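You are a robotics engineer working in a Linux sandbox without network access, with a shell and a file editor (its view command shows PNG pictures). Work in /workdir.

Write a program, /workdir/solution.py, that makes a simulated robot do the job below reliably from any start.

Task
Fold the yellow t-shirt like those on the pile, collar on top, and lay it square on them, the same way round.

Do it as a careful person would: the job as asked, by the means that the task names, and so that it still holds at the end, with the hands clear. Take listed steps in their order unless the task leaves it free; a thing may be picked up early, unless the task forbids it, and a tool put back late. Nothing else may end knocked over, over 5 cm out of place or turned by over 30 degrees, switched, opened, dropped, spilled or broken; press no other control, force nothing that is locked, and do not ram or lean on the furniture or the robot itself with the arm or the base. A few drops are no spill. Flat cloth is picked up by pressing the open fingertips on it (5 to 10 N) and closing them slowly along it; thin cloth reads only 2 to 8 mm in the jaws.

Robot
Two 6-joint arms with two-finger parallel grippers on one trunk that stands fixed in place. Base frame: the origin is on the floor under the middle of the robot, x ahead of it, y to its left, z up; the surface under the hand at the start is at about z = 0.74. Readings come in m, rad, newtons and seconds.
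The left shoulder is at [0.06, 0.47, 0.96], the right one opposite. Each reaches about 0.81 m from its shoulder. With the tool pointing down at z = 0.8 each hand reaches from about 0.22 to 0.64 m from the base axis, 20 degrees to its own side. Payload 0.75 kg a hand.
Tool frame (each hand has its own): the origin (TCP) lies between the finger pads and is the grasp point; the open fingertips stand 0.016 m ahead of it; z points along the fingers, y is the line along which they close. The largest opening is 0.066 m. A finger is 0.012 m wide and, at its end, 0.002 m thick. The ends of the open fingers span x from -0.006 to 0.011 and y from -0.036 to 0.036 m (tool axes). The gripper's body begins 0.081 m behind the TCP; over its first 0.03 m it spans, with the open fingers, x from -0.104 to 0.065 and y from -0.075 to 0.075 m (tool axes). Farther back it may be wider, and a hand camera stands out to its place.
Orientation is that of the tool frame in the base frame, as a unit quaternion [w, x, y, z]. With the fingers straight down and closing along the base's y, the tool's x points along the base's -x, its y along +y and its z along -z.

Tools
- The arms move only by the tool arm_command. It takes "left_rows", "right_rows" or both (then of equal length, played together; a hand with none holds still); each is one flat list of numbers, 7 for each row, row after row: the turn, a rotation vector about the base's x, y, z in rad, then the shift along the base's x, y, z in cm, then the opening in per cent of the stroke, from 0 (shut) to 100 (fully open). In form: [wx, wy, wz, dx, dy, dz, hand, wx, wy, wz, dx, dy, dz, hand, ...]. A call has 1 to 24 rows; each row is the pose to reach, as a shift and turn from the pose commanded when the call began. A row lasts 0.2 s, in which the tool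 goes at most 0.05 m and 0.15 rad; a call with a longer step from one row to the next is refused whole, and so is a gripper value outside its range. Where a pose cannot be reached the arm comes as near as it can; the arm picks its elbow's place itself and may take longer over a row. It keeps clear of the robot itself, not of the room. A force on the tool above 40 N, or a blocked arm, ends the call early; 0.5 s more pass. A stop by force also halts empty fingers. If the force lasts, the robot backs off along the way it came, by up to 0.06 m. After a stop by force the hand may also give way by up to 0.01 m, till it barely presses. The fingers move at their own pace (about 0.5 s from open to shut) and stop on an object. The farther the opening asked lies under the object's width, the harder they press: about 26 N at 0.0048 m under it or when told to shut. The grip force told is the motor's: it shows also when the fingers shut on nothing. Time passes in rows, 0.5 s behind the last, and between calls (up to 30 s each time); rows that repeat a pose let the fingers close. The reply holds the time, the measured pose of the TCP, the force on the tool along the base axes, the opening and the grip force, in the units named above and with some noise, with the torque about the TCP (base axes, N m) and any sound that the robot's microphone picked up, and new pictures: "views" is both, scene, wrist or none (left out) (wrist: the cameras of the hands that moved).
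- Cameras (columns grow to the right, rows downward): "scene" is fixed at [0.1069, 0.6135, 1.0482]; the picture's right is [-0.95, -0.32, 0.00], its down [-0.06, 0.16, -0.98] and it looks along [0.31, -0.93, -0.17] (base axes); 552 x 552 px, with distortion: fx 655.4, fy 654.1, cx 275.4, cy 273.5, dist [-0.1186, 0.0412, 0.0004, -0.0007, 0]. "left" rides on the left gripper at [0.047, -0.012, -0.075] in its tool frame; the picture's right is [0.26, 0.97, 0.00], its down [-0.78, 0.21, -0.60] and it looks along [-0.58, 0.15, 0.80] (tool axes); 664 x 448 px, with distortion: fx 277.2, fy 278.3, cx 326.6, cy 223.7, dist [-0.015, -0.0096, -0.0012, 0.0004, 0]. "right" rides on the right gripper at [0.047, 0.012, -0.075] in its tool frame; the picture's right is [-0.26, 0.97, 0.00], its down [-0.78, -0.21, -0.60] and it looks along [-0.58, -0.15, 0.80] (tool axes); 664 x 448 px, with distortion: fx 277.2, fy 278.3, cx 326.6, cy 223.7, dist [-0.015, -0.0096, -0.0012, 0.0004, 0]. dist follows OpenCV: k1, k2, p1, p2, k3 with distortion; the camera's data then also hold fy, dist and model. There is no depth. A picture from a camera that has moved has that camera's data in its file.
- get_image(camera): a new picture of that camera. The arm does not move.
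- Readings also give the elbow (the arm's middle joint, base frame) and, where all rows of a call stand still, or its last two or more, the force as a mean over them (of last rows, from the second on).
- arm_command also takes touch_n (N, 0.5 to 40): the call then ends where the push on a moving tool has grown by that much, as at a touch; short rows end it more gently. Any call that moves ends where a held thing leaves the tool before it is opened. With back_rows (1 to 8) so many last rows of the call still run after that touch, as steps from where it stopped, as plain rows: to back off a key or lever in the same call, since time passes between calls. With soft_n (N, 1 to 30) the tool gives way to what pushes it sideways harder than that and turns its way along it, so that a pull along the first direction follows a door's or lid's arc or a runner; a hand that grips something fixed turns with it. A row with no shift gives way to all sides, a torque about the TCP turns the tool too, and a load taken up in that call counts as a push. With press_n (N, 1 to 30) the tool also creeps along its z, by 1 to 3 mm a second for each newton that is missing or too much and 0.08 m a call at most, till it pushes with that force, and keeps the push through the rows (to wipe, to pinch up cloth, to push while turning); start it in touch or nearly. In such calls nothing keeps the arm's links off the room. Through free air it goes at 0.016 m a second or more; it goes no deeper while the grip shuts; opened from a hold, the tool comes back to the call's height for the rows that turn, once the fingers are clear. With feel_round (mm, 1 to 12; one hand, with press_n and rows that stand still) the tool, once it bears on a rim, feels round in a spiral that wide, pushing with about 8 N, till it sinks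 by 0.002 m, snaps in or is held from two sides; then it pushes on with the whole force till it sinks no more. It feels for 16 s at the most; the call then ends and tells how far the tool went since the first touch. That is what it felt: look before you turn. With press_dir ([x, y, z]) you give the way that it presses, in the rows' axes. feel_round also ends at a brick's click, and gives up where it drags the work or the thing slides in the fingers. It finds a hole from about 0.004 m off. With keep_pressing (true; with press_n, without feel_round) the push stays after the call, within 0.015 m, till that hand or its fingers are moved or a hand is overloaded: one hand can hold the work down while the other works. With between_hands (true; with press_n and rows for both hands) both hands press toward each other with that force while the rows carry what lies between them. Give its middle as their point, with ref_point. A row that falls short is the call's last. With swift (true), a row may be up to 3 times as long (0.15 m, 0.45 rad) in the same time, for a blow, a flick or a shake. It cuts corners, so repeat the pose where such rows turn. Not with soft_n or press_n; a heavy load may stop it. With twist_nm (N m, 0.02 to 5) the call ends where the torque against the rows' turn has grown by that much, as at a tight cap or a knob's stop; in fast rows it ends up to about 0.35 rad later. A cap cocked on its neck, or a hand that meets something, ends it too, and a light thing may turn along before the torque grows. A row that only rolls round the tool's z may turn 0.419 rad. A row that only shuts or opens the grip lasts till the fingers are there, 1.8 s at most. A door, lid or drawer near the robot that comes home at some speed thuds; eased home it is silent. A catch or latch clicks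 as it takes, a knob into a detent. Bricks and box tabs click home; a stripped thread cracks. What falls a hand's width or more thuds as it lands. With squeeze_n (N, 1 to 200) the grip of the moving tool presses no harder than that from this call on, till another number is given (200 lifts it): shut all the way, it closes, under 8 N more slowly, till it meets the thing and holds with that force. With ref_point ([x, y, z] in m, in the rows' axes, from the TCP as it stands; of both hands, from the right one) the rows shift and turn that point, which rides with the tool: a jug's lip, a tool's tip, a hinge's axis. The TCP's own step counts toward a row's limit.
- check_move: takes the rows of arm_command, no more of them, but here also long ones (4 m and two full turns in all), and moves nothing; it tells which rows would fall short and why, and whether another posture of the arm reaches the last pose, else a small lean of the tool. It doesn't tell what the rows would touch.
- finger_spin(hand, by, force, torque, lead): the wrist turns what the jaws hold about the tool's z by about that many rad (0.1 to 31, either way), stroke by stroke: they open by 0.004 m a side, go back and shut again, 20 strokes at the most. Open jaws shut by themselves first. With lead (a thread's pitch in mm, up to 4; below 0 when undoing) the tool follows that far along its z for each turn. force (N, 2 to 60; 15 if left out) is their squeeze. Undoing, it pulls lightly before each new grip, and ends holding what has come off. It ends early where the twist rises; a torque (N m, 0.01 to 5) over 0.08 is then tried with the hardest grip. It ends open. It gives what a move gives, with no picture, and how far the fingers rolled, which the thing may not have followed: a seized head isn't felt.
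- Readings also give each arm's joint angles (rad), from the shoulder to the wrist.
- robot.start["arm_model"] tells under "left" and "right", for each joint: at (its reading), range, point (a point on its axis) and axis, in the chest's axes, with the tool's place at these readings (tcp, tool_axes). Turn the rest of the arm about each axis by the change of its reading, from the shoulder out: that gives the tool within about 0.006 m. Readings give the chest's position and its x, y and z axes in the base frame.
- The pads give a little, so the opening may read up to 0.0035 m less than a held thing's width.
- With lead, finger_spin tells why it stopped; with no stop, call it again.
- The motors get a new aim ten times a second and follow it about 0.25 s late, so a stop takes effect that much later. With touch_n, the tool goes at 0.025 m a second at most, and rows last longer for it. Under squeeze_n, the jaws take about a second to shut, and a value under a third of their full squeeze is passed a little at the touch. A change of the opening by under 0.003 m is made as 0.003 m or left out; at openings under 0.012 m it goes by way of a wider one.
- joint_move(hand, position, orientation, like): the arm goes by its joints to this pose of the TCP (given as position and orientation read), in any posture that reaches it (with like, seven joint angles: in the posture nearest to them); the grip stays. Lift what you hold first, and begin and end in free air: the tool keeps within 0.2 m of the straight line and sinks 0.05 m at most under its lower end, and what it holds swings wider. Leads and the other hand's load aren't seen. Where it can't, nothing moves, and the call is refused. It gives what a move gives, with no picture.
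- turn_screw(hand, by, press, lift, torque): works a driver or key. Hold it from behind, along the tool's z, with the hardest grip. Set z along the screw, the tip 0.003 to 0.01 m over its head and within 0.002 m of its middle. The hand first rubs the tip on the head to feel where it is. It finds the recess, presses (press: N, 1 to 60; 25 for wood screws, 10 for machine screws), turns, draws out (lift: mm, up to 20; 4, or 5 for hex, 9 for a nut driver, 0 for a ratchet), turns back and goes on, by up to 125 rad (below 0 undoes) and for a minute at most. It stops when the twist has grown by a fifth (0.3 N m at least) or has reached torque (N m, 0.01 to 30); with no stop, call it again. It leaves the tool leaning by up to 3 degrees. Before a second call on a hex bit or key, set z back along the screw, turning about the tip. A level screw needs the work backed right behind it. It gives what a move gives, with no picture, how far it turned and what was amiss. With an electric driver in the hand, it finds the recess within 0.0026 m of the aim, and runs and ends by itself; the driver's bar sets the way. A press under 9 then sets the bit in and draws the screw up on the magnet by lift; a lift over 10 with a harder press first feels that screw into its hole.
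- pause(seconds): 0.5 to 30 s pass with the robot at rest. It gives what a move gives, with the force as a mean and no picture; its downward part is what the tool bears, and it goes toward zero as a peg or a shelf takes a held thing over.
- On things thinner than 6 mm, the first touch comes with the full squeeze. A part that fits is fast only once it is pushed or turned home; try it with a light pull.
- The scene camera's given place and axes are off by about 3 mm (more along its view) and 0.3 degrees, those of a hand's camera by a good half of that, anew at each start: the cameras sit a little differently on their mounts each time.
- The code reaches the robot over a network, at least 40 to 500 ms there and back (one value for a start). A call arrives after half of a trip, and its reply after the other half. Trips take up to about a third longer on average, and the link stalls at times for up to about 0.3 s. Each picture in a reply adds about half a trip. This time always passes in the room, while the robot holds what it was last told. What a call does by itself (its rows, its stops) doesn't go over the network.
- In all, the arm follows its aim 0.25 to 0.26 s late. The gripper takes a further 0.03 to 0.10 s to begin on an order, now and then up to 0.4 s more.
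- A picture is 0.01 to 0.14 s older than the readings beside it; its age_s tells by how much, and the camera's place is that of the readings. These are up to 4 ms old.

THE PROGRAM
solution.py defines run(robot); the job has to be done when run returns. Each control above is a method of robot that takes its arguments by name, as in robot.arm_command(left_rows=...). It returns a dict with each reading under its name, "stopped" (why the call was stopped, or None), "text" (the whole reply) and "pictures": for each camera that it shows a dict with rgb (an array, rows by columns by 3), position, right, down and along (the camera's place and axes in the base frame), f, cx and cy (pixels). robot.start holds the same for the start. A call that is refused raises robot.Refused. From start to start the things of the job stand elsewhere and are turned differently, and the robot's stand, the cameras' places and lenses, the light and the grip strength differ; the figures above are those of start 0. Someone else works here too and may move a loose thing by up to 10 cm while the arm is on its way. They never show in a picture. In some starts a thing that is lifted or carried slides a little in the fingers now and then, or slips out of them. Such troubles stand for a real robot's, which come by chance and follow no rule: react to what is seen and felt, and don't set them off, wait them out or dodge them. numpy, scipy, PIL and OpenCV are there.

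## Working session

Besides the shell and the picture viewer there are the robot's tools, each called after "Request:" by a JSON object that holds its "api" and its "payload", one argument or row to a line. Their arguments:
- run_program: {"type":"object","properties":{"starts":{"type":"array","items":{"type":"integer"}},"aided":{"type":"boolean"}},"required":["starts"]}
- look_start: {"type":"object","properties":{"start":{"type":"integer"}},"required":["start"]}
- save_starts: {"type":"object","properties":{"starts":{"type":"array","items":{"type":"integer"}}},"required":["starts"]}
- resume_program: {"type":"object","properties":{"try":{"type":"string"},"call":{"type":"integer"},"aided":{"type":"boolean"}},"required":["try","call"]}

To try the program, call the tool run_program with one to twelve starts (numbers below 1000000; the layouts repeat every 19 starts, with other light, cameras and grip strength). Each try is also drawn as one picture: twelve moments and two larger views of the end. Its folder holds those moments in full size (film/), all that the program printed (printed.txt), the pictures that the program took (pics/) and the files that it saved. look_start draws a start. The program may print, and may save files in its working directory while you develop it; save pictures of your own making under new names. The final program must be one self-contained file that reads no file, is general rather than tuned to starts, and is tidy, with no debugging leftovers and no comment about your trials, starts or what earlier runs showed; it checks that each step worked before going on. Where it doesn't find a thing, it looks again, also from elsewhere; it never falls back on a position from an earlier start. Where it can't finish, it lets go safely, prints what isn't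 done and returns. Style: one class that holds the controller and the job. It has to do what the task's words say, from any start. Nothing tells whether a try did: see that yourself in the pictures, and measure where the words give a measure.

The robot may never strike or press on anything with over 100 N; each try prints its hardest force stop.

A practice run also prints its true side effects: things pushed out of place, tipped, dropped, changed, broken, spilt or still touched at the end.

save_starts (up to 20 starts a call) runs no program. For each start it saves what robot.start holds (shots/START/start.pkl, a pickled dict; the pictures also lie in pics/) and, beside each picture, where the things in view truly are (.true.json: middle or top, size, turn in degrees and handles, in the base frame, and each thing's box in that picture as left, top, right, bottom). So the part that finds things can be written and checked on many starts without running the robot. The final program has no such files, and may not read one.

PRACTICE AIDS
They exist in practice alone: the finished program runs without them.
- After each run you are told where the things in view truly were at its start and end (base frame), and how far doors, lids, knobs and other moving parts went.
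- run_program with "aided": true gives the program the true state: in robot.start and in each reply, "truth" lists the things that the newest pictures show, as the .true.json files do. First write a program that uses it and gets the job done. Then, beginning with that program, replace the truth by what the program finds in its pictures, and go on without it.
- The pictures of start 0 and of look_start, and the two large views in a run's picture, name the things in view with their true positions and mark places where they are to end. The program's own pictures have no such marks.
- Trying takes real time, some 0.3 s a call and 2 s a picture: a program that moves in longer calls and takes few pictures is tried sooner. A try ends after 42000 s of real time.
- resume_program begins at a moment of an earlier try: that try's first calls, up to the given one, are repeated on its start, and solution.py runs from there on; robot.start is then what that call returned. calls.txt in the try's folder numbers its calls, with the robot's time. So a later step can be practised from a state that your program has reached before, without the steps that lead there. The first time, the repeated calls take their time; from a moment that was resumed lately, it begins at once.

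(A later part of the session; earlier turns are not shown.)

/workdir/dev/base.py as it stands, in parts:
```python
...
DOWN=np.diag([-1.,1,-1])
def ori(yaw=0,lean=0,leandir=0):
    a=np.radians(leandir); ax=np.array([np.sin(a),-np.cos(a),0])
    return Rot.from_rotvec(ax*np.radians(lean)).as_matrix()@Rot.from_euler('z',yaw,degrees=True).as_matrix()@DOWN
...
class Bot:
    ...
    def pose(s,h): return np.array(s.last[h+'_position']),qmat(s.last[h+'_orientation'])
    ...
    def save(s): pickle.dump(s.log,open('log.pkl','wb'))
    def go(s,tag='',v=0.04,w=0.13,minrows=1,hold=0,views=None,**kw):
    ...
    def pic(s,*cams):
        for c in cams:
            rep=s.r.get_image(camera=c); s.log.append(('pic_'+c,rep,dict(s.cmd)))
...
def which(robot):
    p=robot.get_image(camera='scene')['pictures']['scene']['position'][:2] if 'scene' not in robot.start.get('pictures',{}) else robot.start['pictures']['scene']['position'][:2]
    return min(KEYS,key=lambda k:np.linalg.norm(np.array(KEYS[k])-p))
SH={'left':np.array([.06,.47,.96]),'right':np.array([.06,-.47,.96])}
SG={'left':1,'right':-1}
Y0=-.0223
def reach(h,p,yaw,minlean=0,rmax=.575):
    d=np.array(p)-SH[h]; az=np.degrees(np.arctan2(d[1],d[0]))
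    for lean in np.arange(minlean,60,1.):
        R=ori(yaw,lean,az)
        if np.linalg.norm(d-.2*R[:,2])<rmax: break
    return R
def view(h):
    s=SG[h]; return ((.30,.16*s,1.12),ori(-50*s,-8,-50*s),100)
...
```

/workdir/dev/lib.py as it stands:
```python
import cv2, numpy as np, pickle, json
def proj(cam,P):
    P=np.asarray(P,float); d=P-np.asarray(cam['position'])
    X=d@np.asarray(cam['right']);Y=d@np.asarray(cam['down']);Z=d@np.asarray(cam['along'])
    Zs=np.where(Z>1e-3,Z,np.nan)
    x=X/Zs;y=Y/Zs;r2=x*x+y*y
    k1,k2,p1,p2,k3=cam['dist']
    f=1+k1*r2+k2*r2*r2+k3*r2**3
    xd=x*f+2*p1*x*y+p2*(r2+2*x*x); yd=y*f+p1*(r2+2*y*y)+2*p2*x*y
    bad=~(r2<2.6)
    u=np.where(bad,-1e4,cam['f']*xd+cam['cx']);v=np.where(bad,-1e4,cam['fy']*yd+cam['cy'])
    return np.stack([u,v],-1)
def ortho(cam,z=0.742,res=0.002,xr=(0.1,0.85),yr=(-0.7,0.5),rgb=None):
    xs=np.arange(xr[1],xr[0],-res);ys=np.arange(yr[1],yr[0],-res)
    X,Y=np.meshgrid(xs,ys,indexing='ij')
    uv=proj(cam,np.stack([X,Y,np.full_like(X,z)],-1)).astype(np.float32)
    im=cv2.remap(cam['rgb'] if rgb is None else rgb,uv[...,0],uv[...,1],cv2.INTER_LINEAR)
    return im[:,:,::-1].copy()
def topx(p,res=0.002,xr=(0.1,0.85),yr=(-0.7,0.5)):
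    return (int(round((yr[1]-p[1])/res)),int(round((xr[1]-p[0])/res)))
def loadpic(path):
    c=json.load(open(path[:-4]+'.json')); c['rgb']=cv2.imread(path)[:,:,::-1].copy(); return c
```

View /workdir/dev/s.png

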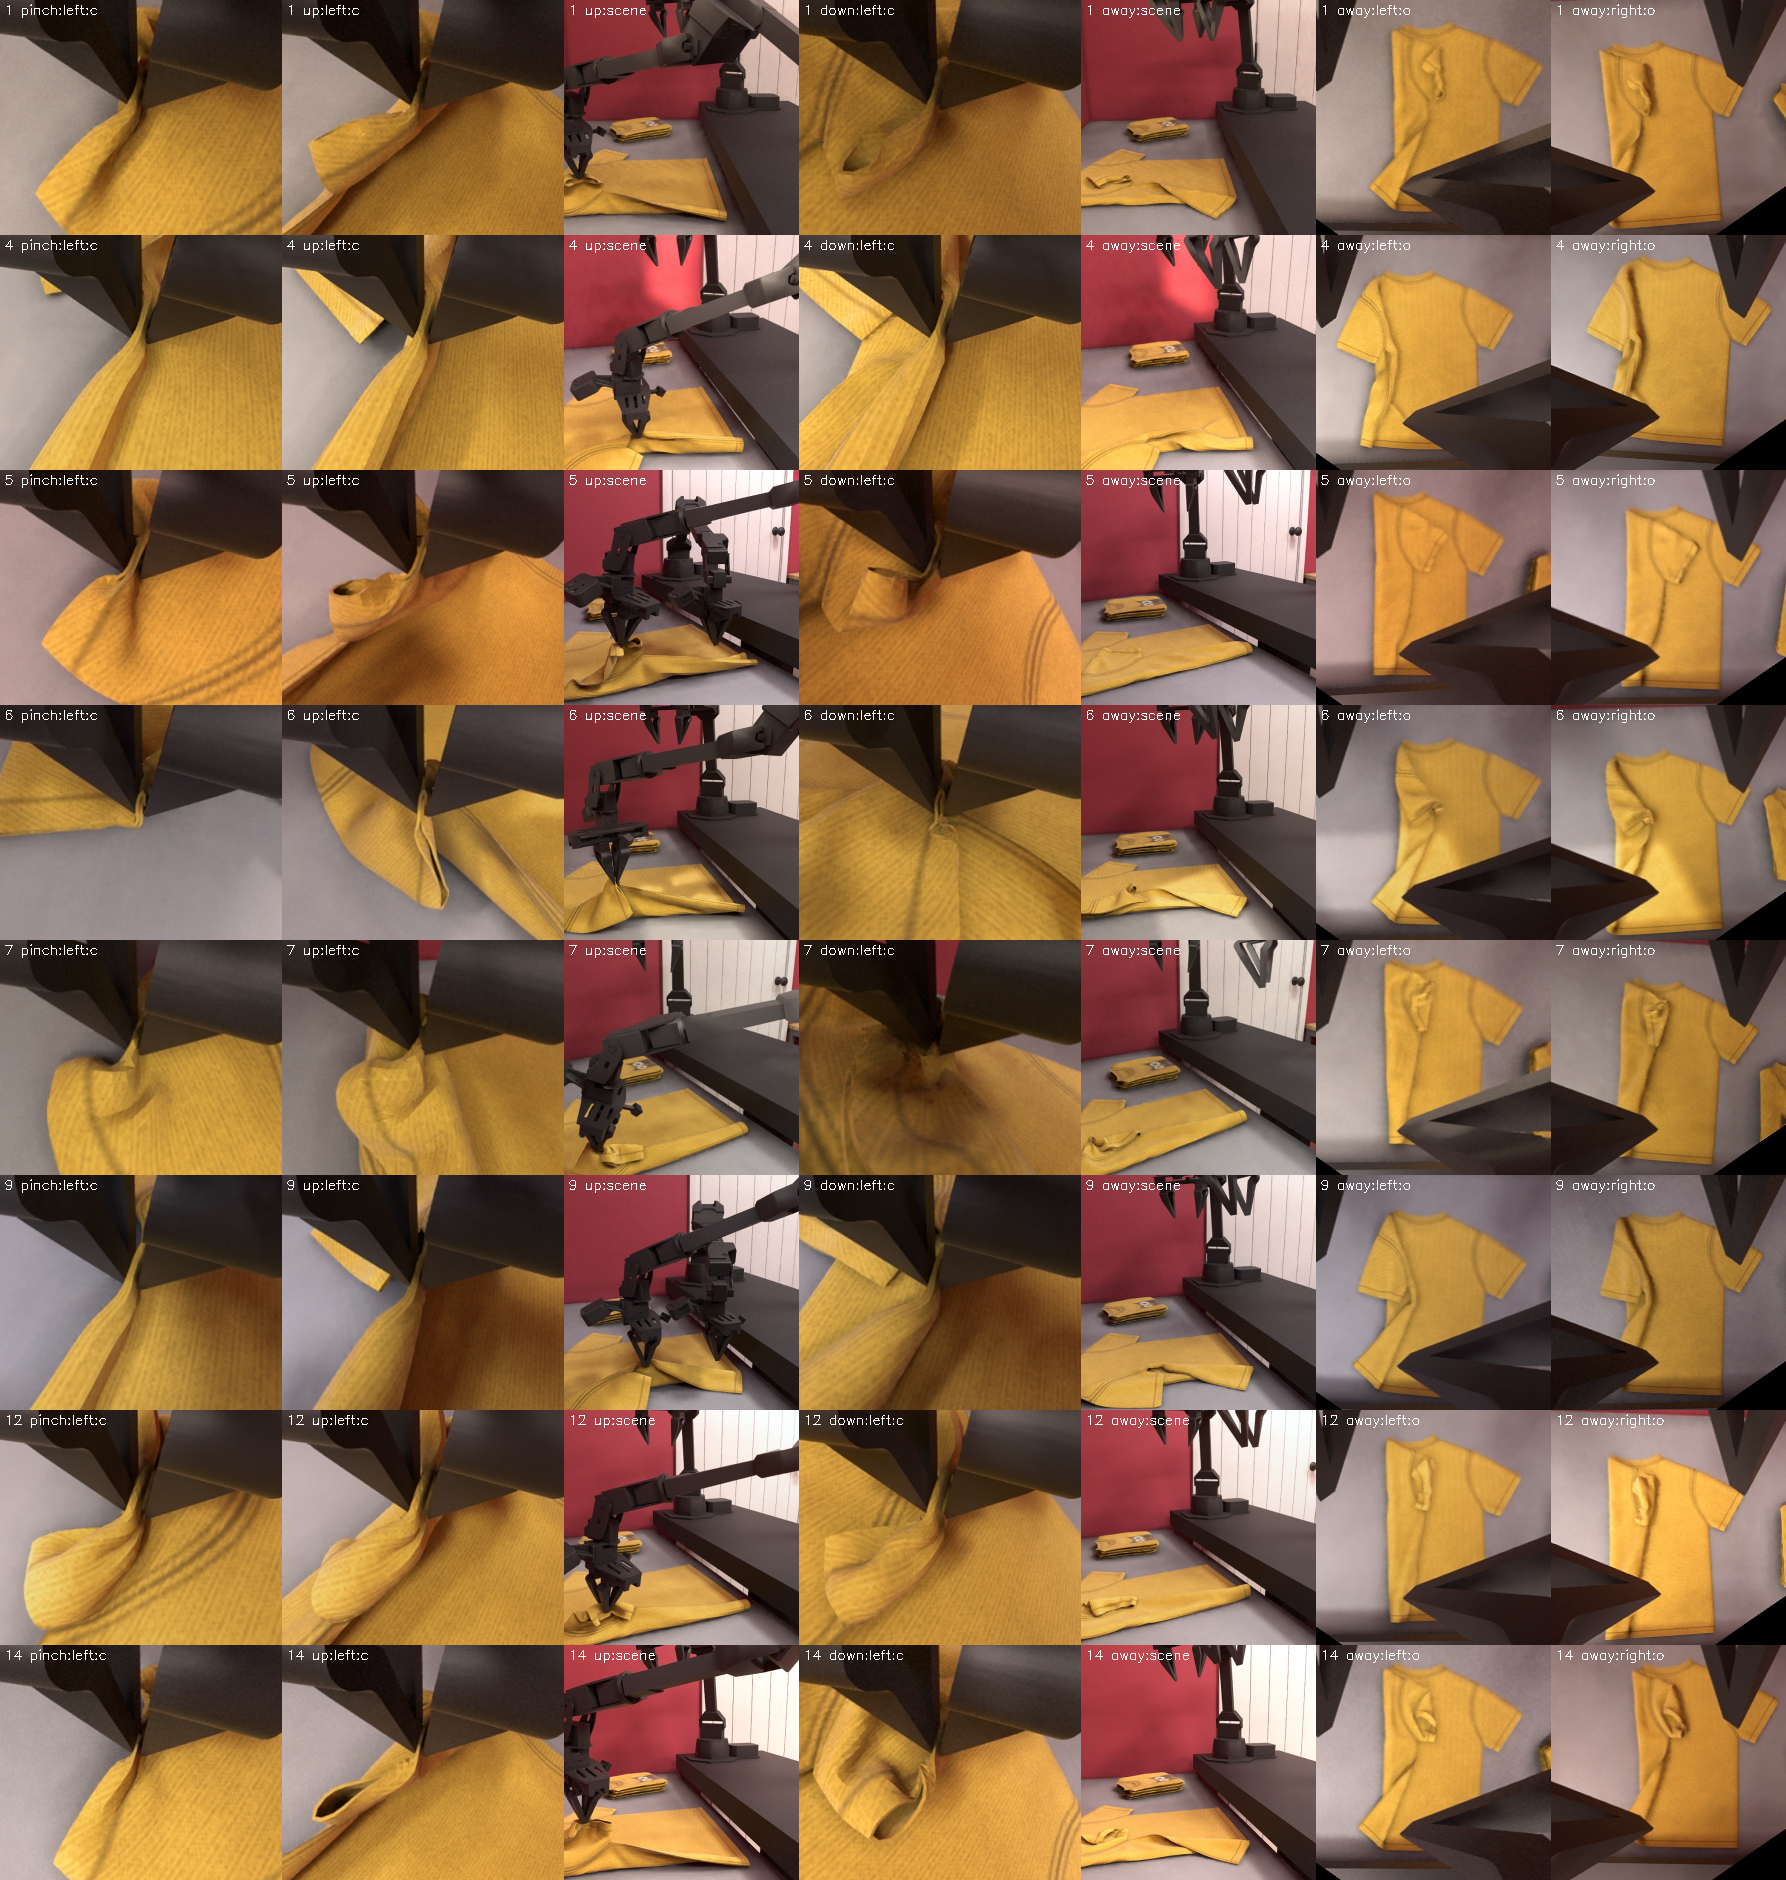

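```bash
cd /workdir; python3 dev/cmp.py '004_start[59]' 330 pinch:right:c up:right:c down:right:c down:scene away:scene; cat runs/004_start5/trace.txt | cut -c1-150
```

```text
[pre] t=1.9 real=4 stop=None
    l p=[0.495  0.2021 0.9004] cmd-p=[ 5.2 -4.2 -0.4] dR=[-0.3 -0.3 -0. ] F=[-7.9, 4.9, -0.6] w=0.046 g=0.0
    r p=[ 0.3013 -0.1014  0.9061] cmd-p=[-1.3  1.4 -6.1] dR=[-0.6  0.2 -0.1] F=[0.3, 0.8, 3.0] w=0.046 g=0.0
[over] t=4.8 real=12 stop=None
    l p=[0.4989 0.1992 0.7785] cmd-p=[ 1.3 -1.3 -3.5] dR=[ 0.1  0.5 -0. ] F=[1.9, -2.1, 3.3] w=0.046 g=0.1
    r p=[0.264 0.127 0.776] cmd-p=[1.  4.2 1. ] dR=[0.6 0.1 0. ] F=[-2.7, -7.7, 2.3] w=0.046 g=0.1
[press] t=7.1 real=64 stop=None
    l p=[0.4989 0.1993 0.7567] cmd-p=[ 1.3 -1.4 18.3] dR=[ 0.2  0.5 -0. ] F=[1.3, -1.1, 3.6] w=0.046 g=0.0
    r p=[0.265  0.1305 0.7656] cmd-p=[ 0.   0.7 11.4] dR=[-0.3  0.5  0.1] F=[-3.2, -8.8, 10.9] w=0.046 g=0.0
[pinch] t=15.8 real=375 stop=None
    l p=[0.5006 0.1955 0.7569] cmd-p=[-0.4  2.4 18.1] dR=[ 0.9  1.1 -0. ] F=[-3.3, 1.0, 9.6] w=0.0055 g=7.3
    r p=[0.2668 0.1315 0.7577] cmd-p=[-1.8 -0.3 19.3] dR=[-0.9  0.7  0.3] F=[-2.3, -9.0, 10.3] w=0.0 g=22.1
[up] t=19.0 real=440 stop=None
    l p=[0.4937 0.0738 0.8434] cmd-p=[ 6.5 -4.1 15.4] dR=[-1.2 -1.   0. ] F=[1.1, -0.7, -2.2] w=0.0045 g=4.1
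    r p=[0.2639 0.065  0.7921] cmd-p=[ 1.1  4.7 19.9] dR=[ 1.1 -0.3  0.3] F=[5.0, 13.7, -4.2] w=0.0 g=22.4
[down] t=22.2 real=489 stop=None
    l p=[ 0.4957 -0.0523  0.7699] cmd-p=[ 4.5 -6.2  8.1] dR=[-0.9 -0.7 -0.3] F=[-6.8, 8.9, 3.0] w=0.0045 g=3.6
    r p=[0.2613 0.0023 0.7626] cmd-p=[ 3.7  5.9 15.4] dR=[ 1.3 -0.1  0.5] F=[5.0, 10.9, -4.3] w=0.0 g=22.4
[open] t=26.4 real=557 stop=None
    l p=[ 0.4785 -0.0339  0.8266] cmd-p=[ 1.7 -4.6 21.4] dR=[-0.9 -0.5 -0.5] F=[8.0, -9.8, -3.0] w=0.0295 g=0.0
    r p=[ 0.2456 -0.0152  0.8344] cmd-p=[-0.6  3.4 13.6] dR=[ 0.9  0.1 -0.3] F=[3.9, 8.6, -3.2] w=0.03 g=0.0
[away] t=30.1 real=565 stop=None
    l p=[0.3029 0.1584 1.1112] cmd-p=[-2.9  1.6  8.8] dR=[-0.6 -1.6 -0.5] F=[-0.9, 2.0, -4.7] w=0.066 g=0.1
    r p=[ 0.3024 -0.1569  1.1084] cmd-p=[-2.4 -3.1 11.6] dR=[ 0.5 -1.6  0.5] F=[0.7, 0.4, -3.6] w=0.066 g=0.0
```

View /workdir/dev/s.png

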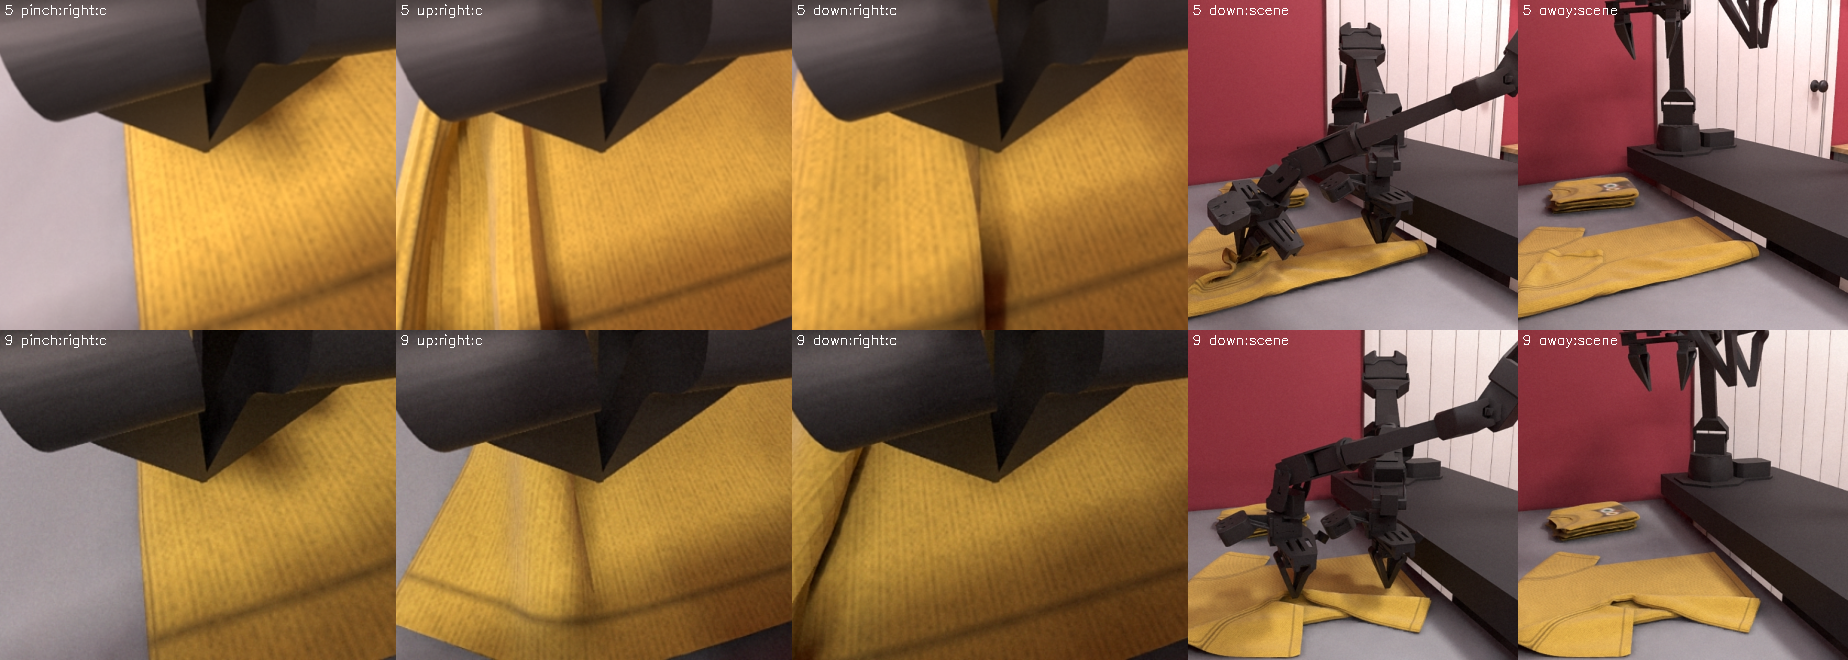

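```bash
cd /workdir; cat > dev/e4.py <<'E'
P=lambda u,v: np.array([u,Y0+v])
def dirn(yaw): a=np.radians(yaw); return np.array([-np.sin(a),np.cos(a)])
def rx(d): return Rot.from_euler('x',d,degrees=True).as_matrix()
def grab(b,h,e,yaw,D,R,op,tag,out=1,other={},zs=.771,fr=1.):
    w=op*.00066; n=dirn(yaw)*out; mid=e-n*(D-w/2)
    b.go(tag+'over',**{h:[(np.r_[mid,.80],R,op),(np.r_[mid,zs],None,None)]},**other)
    b.go(tag+'press',**{h:(None,None,None)},minrows=5,press_n=7,press_dir=[0,0,-1])
    b.go(tag+'pinch',**{h:(b.cmd[h][0]+np.r_[-n*w/2*fr,0],None,0)},minrows=7,hold=1,press_n=7,press_dir=[0,0,-1],views='wrist')
    p=b.cmd[h][0].copy(); p[2]=b.pose(h)[0][2]-.005; b.cmd[h]=(p,b.cmd[h][1])
    return e-n*D
def arcp(p0,p1,top,end,n=6):
    return [np.r_[p0+(p1-p0)*u,.760+top*np.sin(np.pi*u)+end*u] for u in np.linspace(0,1,n+1)[1:]]
def hem(b,h,c,u=.215,D=.025,top=.9,endlean=25,over=.0,y0=Y0):
    s=SG[h]; R=ori(0,-15,0)
    m=grab(b,h,np.array([u,y0+s*.1675]),0,D,R,55,'h'+h[0],s)
    d=abs(m[1]-y0)-c; t=np.array([m[0],y0+s*(c-d-over)])
    ps=arcp(m,t,top*d+.008,.012); n=len(ps)
    b.go('hfold'+h[0],**{h:[(p,rx(s*endlean*(i+1)/n)@R,0) for i,p in enumerate(ps)]},v=.025,views='both')
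    p=b.cmd[h][0]
    b.go('hopen'+h[0],**{h:[(p+[0,-s*.002,.002],None,30),(p+[0,-s*.012,.006],None,40),(p+[0.0,-s*.03,.025],None,40),(p+[.05,0,.08],ori(0),55)]},views='both')
def sleeve(b,h,c,yaw=24,D=.03,top=.8,rel=2,end=.02,dx=0,over=.005,y0=Y0,e=(.495,.232),lx=0):
    s=SG[h]; e=np.array([e[0],y0+s*e[1]]); L=Rot.from_euler('y',-lx,degrees=True).as_matrix()
    m=grab(b,h,e,yaw*s,D,L@reach(h,np.r_[e,.76],yaw*s),60,'s'+h[0],s)
    d=abs(m[1]-y0)-c; t=np.array([m[0]+dx,y0+s*(c-d-over)])
    ps=arcp(m,t,top*d,end); n=len(ps); path=[]
    for i,p in enumerate(ps):
        R0=L@ori(yaw*s*(1-2*(i+1)/n)); dd=p-SH[h]; az=np.degrees(np.arctan2(dd[1],dd[0]))
        for lean in range(60):
            R=ori(0,lean,az)@DOWN@R0
            if np.linalg.norm(dd-.2*R[:,2])<.58: break
        path.append((p,R,0))
    b.go('sfold'+h[0],**{h:path},v=.025,views='both')
    p=b.cmd[h][0]
    if rel==1: path=[(p+[0,0,.002],None,45),(p+[0,0,.01],None,45),(p+[-.02,.02*s,.07],None,45)]
    else:
        R=b.cmd[h][1]; q=p+[-.015,-s*.03,.012]; dd=q-SH[h]; az=np.degrees(np.arctan2(dd[1],dd[0]))
        for lean in range(60):
            R2=ori(0,lean,az)@DOWN@R
            if np.linalg.norm(dd-.2*R2[:,2])<.585: break
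        path=[(p+[0,0,.002],None,35),(p+[-.002,-.004*s,.004],None,45),(q,R2,45),(q+[-.01,0,.03],None,45),(q+[-.03,.03*s,.08],None,45)]
    b.go('sopen'+h[0],**{h:path},v=.025)
def run(robot):
    b=Bot(robot); k=which(robot); c=.094
    try:
        H,S={0:({},{}),
           1:({},dict(rel=1)),
           4:(dict(u=.26),dict(yaw=0)),
           5:(dict(over=.012),dict(top=1.)),
           6:(dict(endlean=0),dict(top=.6)),
           7:(dict(D=.035),dict(D=.04)),
           9:(dict(D=.018),dict(D=.02)),
           12:(dict(top=.6),dict(end=.045,rel=1)),
           13:(dict(top=1.2),dict(over=.02)),
           14:(dict(u=.30),dict(lx=30,yaw=0)),
           15:(dict(u=.235,over=.006),dict(e=(.515,.241),dx=.01)),
           16:(dict(u=.235),dict(e=(.475,.223)))}[k]
        b.go('pre',left=((.26,.14,.90),ori(0),55),right=view('right'))
        hem(b,'left',c,**H)
        b.pic('right')
        sleeve(b,'left',c,**S)
        b.go('away',left=((.33,.14,1.12),ori(-30,-8,-30),100),right=((.33,-.14,1.12),ori(30,-8,30),100),hold=2,views='both')
    finally: b.save()
E
cat dev/base.py dev/e4.py > solution.py; python3 dev/mock.py 0 1 4 5 6 7 9 12 13 14 15 16
```

```text
start 0 time 25.4
start 1 time 24.6
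  call 6 left row 2 err 0.009 jump 0.12 [ 0.26  -0.007  0.802] [1.15 1.22 0.   0.44 0.08 1.95 1.22]
start 4 time 25.2
  call 6 left row 2 err 0.004 jump 0.22 [ 0.215 -0.019  0.802] [1.22 1.22 0.   0.44 0.11 1.95 1.3 ]
start 5 time 25.8
start 6 time 24.8
start 7 time 24.8
start 9 time 25.8
start 12 time 24.2
start 13 time 25.6
  call 5 left row 8 err 0.004 jump 0.12 [0.3   0.023 0.777] [1.07 1.22 0.   0.53 0.03 1.88 1.13]
  call 6 left row 0 err 0.005 jump 0.01 [0.3   0.021 0.779] [1.07 1.22 0.   0.52 0.03 1.89 1.13]
  call 6 left row 1 err 0.011 jump 0.02 [0.3   0.011 0.783] [1.08 1.22 0.   0.5  0.04 1.89 1.14]
  call 6 left row 2 err 0.021 jump 0.07 [ 0.3   -0.007  0.802] [1.09 1.22 0.   0.42 0.04 1.93 1.15]
  call 6 left row 3 err 0.003 jump 0.06 [0.312 0.001 0.816] [1.07 1.22 0.   0.36 0.02 1.92 1.12]
start 14 time 25.0
  call 6 left row 2 err 0.005 jump 0.19 [ 0.235 -0.013  0.802] [1.19 1.22 0.   0.44 0.1  1.96 1.26]
start 15 time 25.6
  call 6 left row 2 err 0.001 jump 0.26 [ 0.235 -0.007  0.802] [1.18 1.22 0.   0.45 0.09 1.96 1.26]
start 16 time 25.0
```

```bash
cd /workdir; sed -i 's/endlean=25/endlean=15/; s/dict(u=.30)/dict(u=.30,endlean=8)/' dev/e4.py; cat dev/base.py dev/e4.py > solution.py; python3 dev/mock.py 4 5 14 15 16
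```

```text
start 4 time 25.0
start 5 time 25.6
start 14 time 24.8
start 15 time 25.4
start 16 time 24.8
```

Request:
{"api": "run_program", "payload": {
  "starts": [0,1,4,5,6,7,9,12,13,14,15,16]
}}

```text
start 0: the program ran to its end; ended at 34 s after 13 calls; force stops 0; side effects: none; picture: runs/005_start0/film.png
truly, at the start (base frame, m): yellow t-shirt middle [0.428, -0.022, 0.742], its own corners (two of the hem, then the upper outer ends) [[0.197, -0.189, 0.742], [0.197, 0.144, 0.742], [0.543, 0.23, 0.743], [0.543, -0.274, 0.743]], the middle of its top edge [0.631, -0.022, 0.742], 100% lying open; folded yellow t-shirt middle [0.365, -0.436, 0.771], turned -89.0 degrees; folded yellow t-shirt middle [0.376, -0.443, 0.75], turned -91.0 degrees
truly, at the end (base frame, m): yellow t-shirt middle [0.423, -0.052, 0.744], its own corners (two of the hem, then the upper outer ends) [[0.196, -0.189, 0.742], [0.196, 0.038, 0.757], [0.508, -0.086, 0.756], [0.544, -0.271, 0.742]], the middle of its top edge [0.625, -0.017, 0.742], 80% lying open
hlpinch ["left hand out of reach, approached as far as the arm can: row 5 (row 5: the arm would meet the robot's body; short by 0.002 m and 0.0 rad)"]

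start 1: the program ran to its end; ended at 32 s after 13 calls; force stops 0; side effects: none; picture: runs/005_start1/film.png
truly, at the start (base frame, m): yellow t-shirt middle [0.428, -0.022, 0.742], its own corners (two of the hem, then the upper outer ends) [[0.197, -0.189, 0.742], [0.197, 0.144, 0.742], [0.543, 0.23, 0.743], [0.543, -0.274, 0.743]], the middle of its top edge [0.631, -0.022, 0.742], 100% lying open; folded yellow t-shirt middle [0.428, -0.442, 0.771], turned -65.0 degrees; folded yellow t-shirt middle [0.44, -0.446, 0.75], turned -68.0 degrees
truly, at the end (base frame, m): yellow t-shirt middle [0.426, -0.045, 0.745], its own corners (two of the hem, then the upper outer ends) [[0.197, -0.189, 0.742], [0.213, 0.041, 0.756], [0.523, -0.026, 0.769], [0.544, -0.273, 0.742]], the middle of its top edge [0.628, -0.019, 0.742], 82% lying open

start 4: the program ran to its end; ended at 33 s after 13 calls; force stops 0; side effects: none; picture: runs/005_start4/film.png
truly, at the start (base frame, m): yellow t-shirt middle [0.428, -0.022, 0.742], its own corners (two of the hem, then the upper outer ends) [[0.197, -0.189, 0.742], [0.197, 0.144, 0.742], [0.543, 0.23, 0.743], [0.543, -0.274, 0.743]], the middle of its top edge [0.631, -0.022, 0.742], 100% lying open; folded yellow t-shirt middle [0.354, -0.459, 0.771], turned -87.0 degrees; folded yellow t-shirt middle [0.366, -0.465, 0.75], turned -90.0 degrees
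truly, at the end (base frame, m): yellow t-shirt middle [0.425, -0.051, 0.744], its own corners (two of the hem, then the upper outer ends) [[0.196, -0.187, 0.742], [0.203, 0.022, 0.757], [0.497, -0.068, 0.757], [0.543, -0.273, 0.742]], the middle of its top edge [0.628, -0.02, 0.742], 80% lying open

start 5: the program ran to its end; ended at 34 s after 13 calls; force stops 0; side effects: none; picture: runs/005_start5/film.png
truly, at the start (base frame, m): yellow t-shirt middle [0.428, -0.022, 0.742], its own corners (two of the hem, then the upper outer ends) [[0.197, -0.189, 0.742], [0.197, 0.144, 0.742], [0.543, 0.23, 0.743], [0.543, -0.274, 0.743]], the middle of its top edge [0.631, -0.022, 0.742], 100% lying open; folded yellow t-shirt middle [0.359, -0.391, 0.771], turned -101.0 degrees; folded yellow t-shirt middle [0.367, -0.404, 0.75], turned -104.0 degrees
truly, at the end (base frame, m): yellow t-shirt middle [0.422, -0.051, 0.745], its own corners (two of the hem, then the upper outer ends) [[0.195, -0.189, 0.742], [0.2, 0.019, 0.752], [0.514, -0.056, 0.764], [0.545, -0.27, 0.742]], the middle of its top edge [0.622, -0.014, 0.742], 79% lying open; folded yellow t-shirt middle [0.359, -0.391, 0.771], turned -101.0 degrees

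start 6: the program ran to its end; ended at 31 s after 13 calls; force stops 0; side effects: none; picture: runs/005_start6/film.png
truly, at the start (base frame, m): yellow t-shirt middle [0.428, -0.022, 0.742], its own corners (two of the hem, then the upper outer ends) [[0.197, -0.189, 0.742], [0.197, 0.144, 0.742], [0.543, 0.23, 0.743], [0.543, -0.274, 0.743]], the middle of its top edge [0.631, -0.022, 0.742], 100% lying open; folded yellow t-shirt middle [0.411, -0.396, 0.771], turned -87.0 degrees; folded yellow t-shirt middle [0.423, -0.402, 0.75], turned -90.0 degrees
truly, at the end (base frame, m): yellow t-shirt middle [0.427, -0.052, 0.744], its own corners (two of the hem, then the upper outer ends) [[0.194, -0.182, 0.742], [0.209, 0.058, 0.747], [0.538, -0.091, 0.756], [0.539, -0.271, 0.742]], the middle of its top edge [0.628, -0.019, 0.742], 77% lying open; folded yellow t-shirt middle [0.411, -0.396, 0.771], turned -87.0 degrees

start 7: the program ran to its end; ended at 26 s after 13 calls; force stops 0; side effects: none; picture: runs/005_start7/film.png
truly, at the start (base frame, m): yellow t-shirt middle [0.428, -0.022, 0.742], its own corners (two of the hem, then the upper outer ends) [[0.197, -0.189, 0.742], [0.197, 0.144, 0.742], [0.543, 0.23, 0.743], [0.543, -0.274, 0.743]], the middle of its top edge [0.631, -0.022, 0.742], 100% lying open; folded yellow t-shirt middle [0.338, -0.36, 0.771], turned -90.0 degrees; folded yellow t-shirt middle [0.349, -0.369, 0.75], turned -93.0 degrees
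truly, at the end (base frame, m): yellow t-shirt middle [0.423, -0.049, 0.744], its own corners (two of the hem, then the upper outer ends) [[0.195, -0.19, 0.742], [0.19, 0.059, 0.752], [0.516, -0.072, 0.757], [0.544, -0.27, 0.742]], the middle of its top edge [0.624, -0.015, 0.742], 81% lying open; folded yellow t-shirt middle [0.338, -0.36, 0.771], turned -90.0 degrees; folded yellow t-shirt middle [0.349, -0.369, 0.75], turned -93.0 degrees

start 9: the program ran to its end; ended at 28 s after 13 calls; force stops 0; side effects: none; picture: runs/005_start9/film.png
truly, at the start (base frame, m): yellow t-shirt middle [0.428, -0.022, 0.742], its own corners (two of the hem, then the upper outer ends) [[0.197, -0.189, 0.742], [0.197, 0.144, 0.742], [0.543, 0.23, 0.743], [0.543, -0.274, 0.743]], the middle of its top edge [0.631, -0.022, 0.742], 100% lying open; folded yellow t-shirt middle [0.42, -0.429, 0.771], turned -78.0 degrees; folded yellow t-shirt middle [0.433, -0.428, 0.75], turned -81.0 degrees
truly, at the end (base frame, m): yellow t-shirt middle [0.43, -0.056, 0.744], its own corners (two of the hem, then the upper outer ends) [[0.197, -0.187, 0.742], [0.257, 0.115, 0.742], [0.54, -0.102, 0.756], [0.544, -0.272, 0.742]], the middle of its top edge [0.629, -0.019, 0.742], 78% lying open

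start 12: the program ran to its end; ended at 31 s after 13 calls; force stops 0; side effects: none; picture: runs/005_start12/film.png
truly, at the start (base frame, m): yellow t-shirt middle [0.428, -0.022, 0.742], its own corners (two of the hem, then the upper outer ends) [[0.197, -0.189, 0.742], [0.197, 0.144, 0.742], [0.543, 0.23, 0.743], [0.543, -0.274, 0.743]], the middle of its top edge [0.631, -0.022, 0.742], 100% lying open; folded yellow t-shirt middle [0.408, -0.432, 0.771], turned -93.0 degrees; folded yellow t-shirt middle [0.418, -0.443, 0.75], turned -95.0 degrees
truly, at the end (base frame, m): yellow t-shirt middle [0.422, -0.052, 0.744], its own corners (two of the hem, then the upper outer ends) [[0.197, -0.193, 0.742], [0.2, 0.038, 0.749], [0.506, -0.086, 0.754], [0.546, -0.272, 0.742]], the middle of its top edge [0.625, -0.016, 0.742], 80% lying open

start 13: the program ran to its end; ended at 30 s after 13 calls; force stops 0; side effects: none; picture: runs/005_start13/film.png
truly, at the start (base frame, m): yellow t-shirt middle [0.428, -0.022, 0.742], its own corners (two of the hem, then the upper outer ends) [[0.197, -0.189, 0.742], [0.197, 0.144, 0.742], [0.543, 0.23, 0.743], [0.543, -0.274, 0.743]], the middle of its top edge [0.631, -0.022, 0.742], 100% lying open; folded yellow t-shirt middle [0.34, -0.441, 0.771], turned -66.0 degrees; folded yellow t-shirt middle [0.352, -0.445, 0.75], turned -68.0 degrees
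truly, at the end (base frame, m): yellow t-shirt middle [0.423, -0.052, 0.744], its own corners (two of the hem, then the upper outer ends) [[0.197, -0.191, 0.742], [0.205, 0.021, 0.746], [0.512, -0.076, 0.768], [0.546, -0.271, 0.742]], the middle of its top edge [0.624, -0.015, 0.742], 79% lying open

start 14: the program ran to its end; ended at 32 s after 13 calls; force stops 0; side effects: none; picture: runs/005_start14/film.png
truly, at the start (base frame, m): yellow t-shirt middle [0.428, -0.022, 0.742], its own corners (two of the hem, then the upper outer ends) [[0.197, -0.189, 0.742], [0.197, 0.144, 0.742], [0.543, 0.23, 0.743], [0.543, -0.274, 0.743]], the middle of its top edge [0.631, -0.022, 0.742], 100% lying open; folded yellow t-shirt middle [0.382, -0.425, 0.771], turned -73.0 degrees; folded yellow t-shirt middle [0.395, -0.425, 0.75], turned -75.0 degrees
truly, at the end (base frame, m): yellow t-shirt middle [0.422, -0.03, 0.744], its own corners (two of the hem, then the upper outer ends) [[0.196, -0.189, 0.742], [0.243, 0.109, 0.742], [0.494, 0.208, 0.741], [0.545, -0.272, 0.742]], the middle of its top edge [0.624, -0.016, 0.742], 93% lying open

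start 15: the program ran to its end; ended at 28 s after 13 calls; force stops 0; side effects: none; picture: runs/005_start15/film.png
truly, at the start (base frame, m): yellow t-shirt middle [0.428, -0.022, 0.742], its own corners (two of the hem, then the upper outer ends) [[0.197, -0.189, 0.742], [0.197, 0.144, 0.742], [0.543, 0.23, 0.743], [0.543, -0.274, 0.743]], the middle of its top edge [0.631, -0.022, 0.742], 100% lying open; folded yellow t-shirt middle [0.374, -0.437, 0.771], turned -92.0 degrees; folded yellow t-shirt middle [0.384, -0.447, 0.75], turned -94.0 degrees
truly, at the end (base frame, m): yellow t-shirt middle [0.423, -0.03, 0.744], its own corners (two of the hem, then the upper outer ends) [[0.195, -0.188, 0.742], [0.207, 0.022, 0.758], [0.506, 0.208, 0.741], [0.543, -0.272, 0.742]], the middle of its top edge [0.626, -0.017, 0.742], 93% lying open

start 16: the program ran to its end; ended at 30 s after 13 calls; force stops 0; side effects: none; picture: runs/005_start16/film.png
truly, at the start (base frame, m): yellow t-shirt middle [0.428, -0.022, 0.742], its own corners (two of the hem, then the upper outer ends) [[0.197, -0.189, 0.742], [0.197, 0.144, 0.742], [0.543, 0.23, 0.743], [0.543, -0.274, 0.743]], the middle of its top edge [0.631, -0.022, 0.742], 100% lying open; folded yellow t-shirt middle [0.402, -0.404, 0.771], turned -93.0 degrees; folded yellow t-shirt middle [0.412, -0.415, 0.75], turned -95.0 degrees
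truly, at the end (base frame, m): yellow t-shirt middle [0.426, -0.049, 0.745], its own corners (two of the hem, then the upper outer ends) [[0.196, -0.187, 0.742], [0.246, 0.126, 0.745], [0.485, 0.03, 0.773], [0.543, -0.272, 0.742]], the middle of its top edge [0.628, -0.019, 0.742], 80% lying open; folded yellow t-shirt middle [0.402, -0.404, 0.771], turned -93.0 degrees
```

```bash
cd /workdir; python3 dev/cmp.py '005_*' 235 hopenl:scene pic_right:right:o sfoldl:left:c away:right:o /2; grep -h -E "^\[away" runs/005_*/trace.txt | tr '\n' ' '
```

```text
[away] t=32.9 real=544 stop=None [away] t=30.9 real=512 stop=None [away] t=30.3 real=524 stop=None [away] t=29.4 real=499 stop=None [away] t=31.0 real=473 stop=None [away] t=27.9 real=379 stop=None [away] t=29.9 real=452 stop=None [away] t=31.8 real=517 stop=None [away] t=33.3 real=545 stop=None [away] t=30.8 real=483 stop=None [away] t=25.8 real=477 stop=None [away] t=28.1 real=423 stop=None 
```

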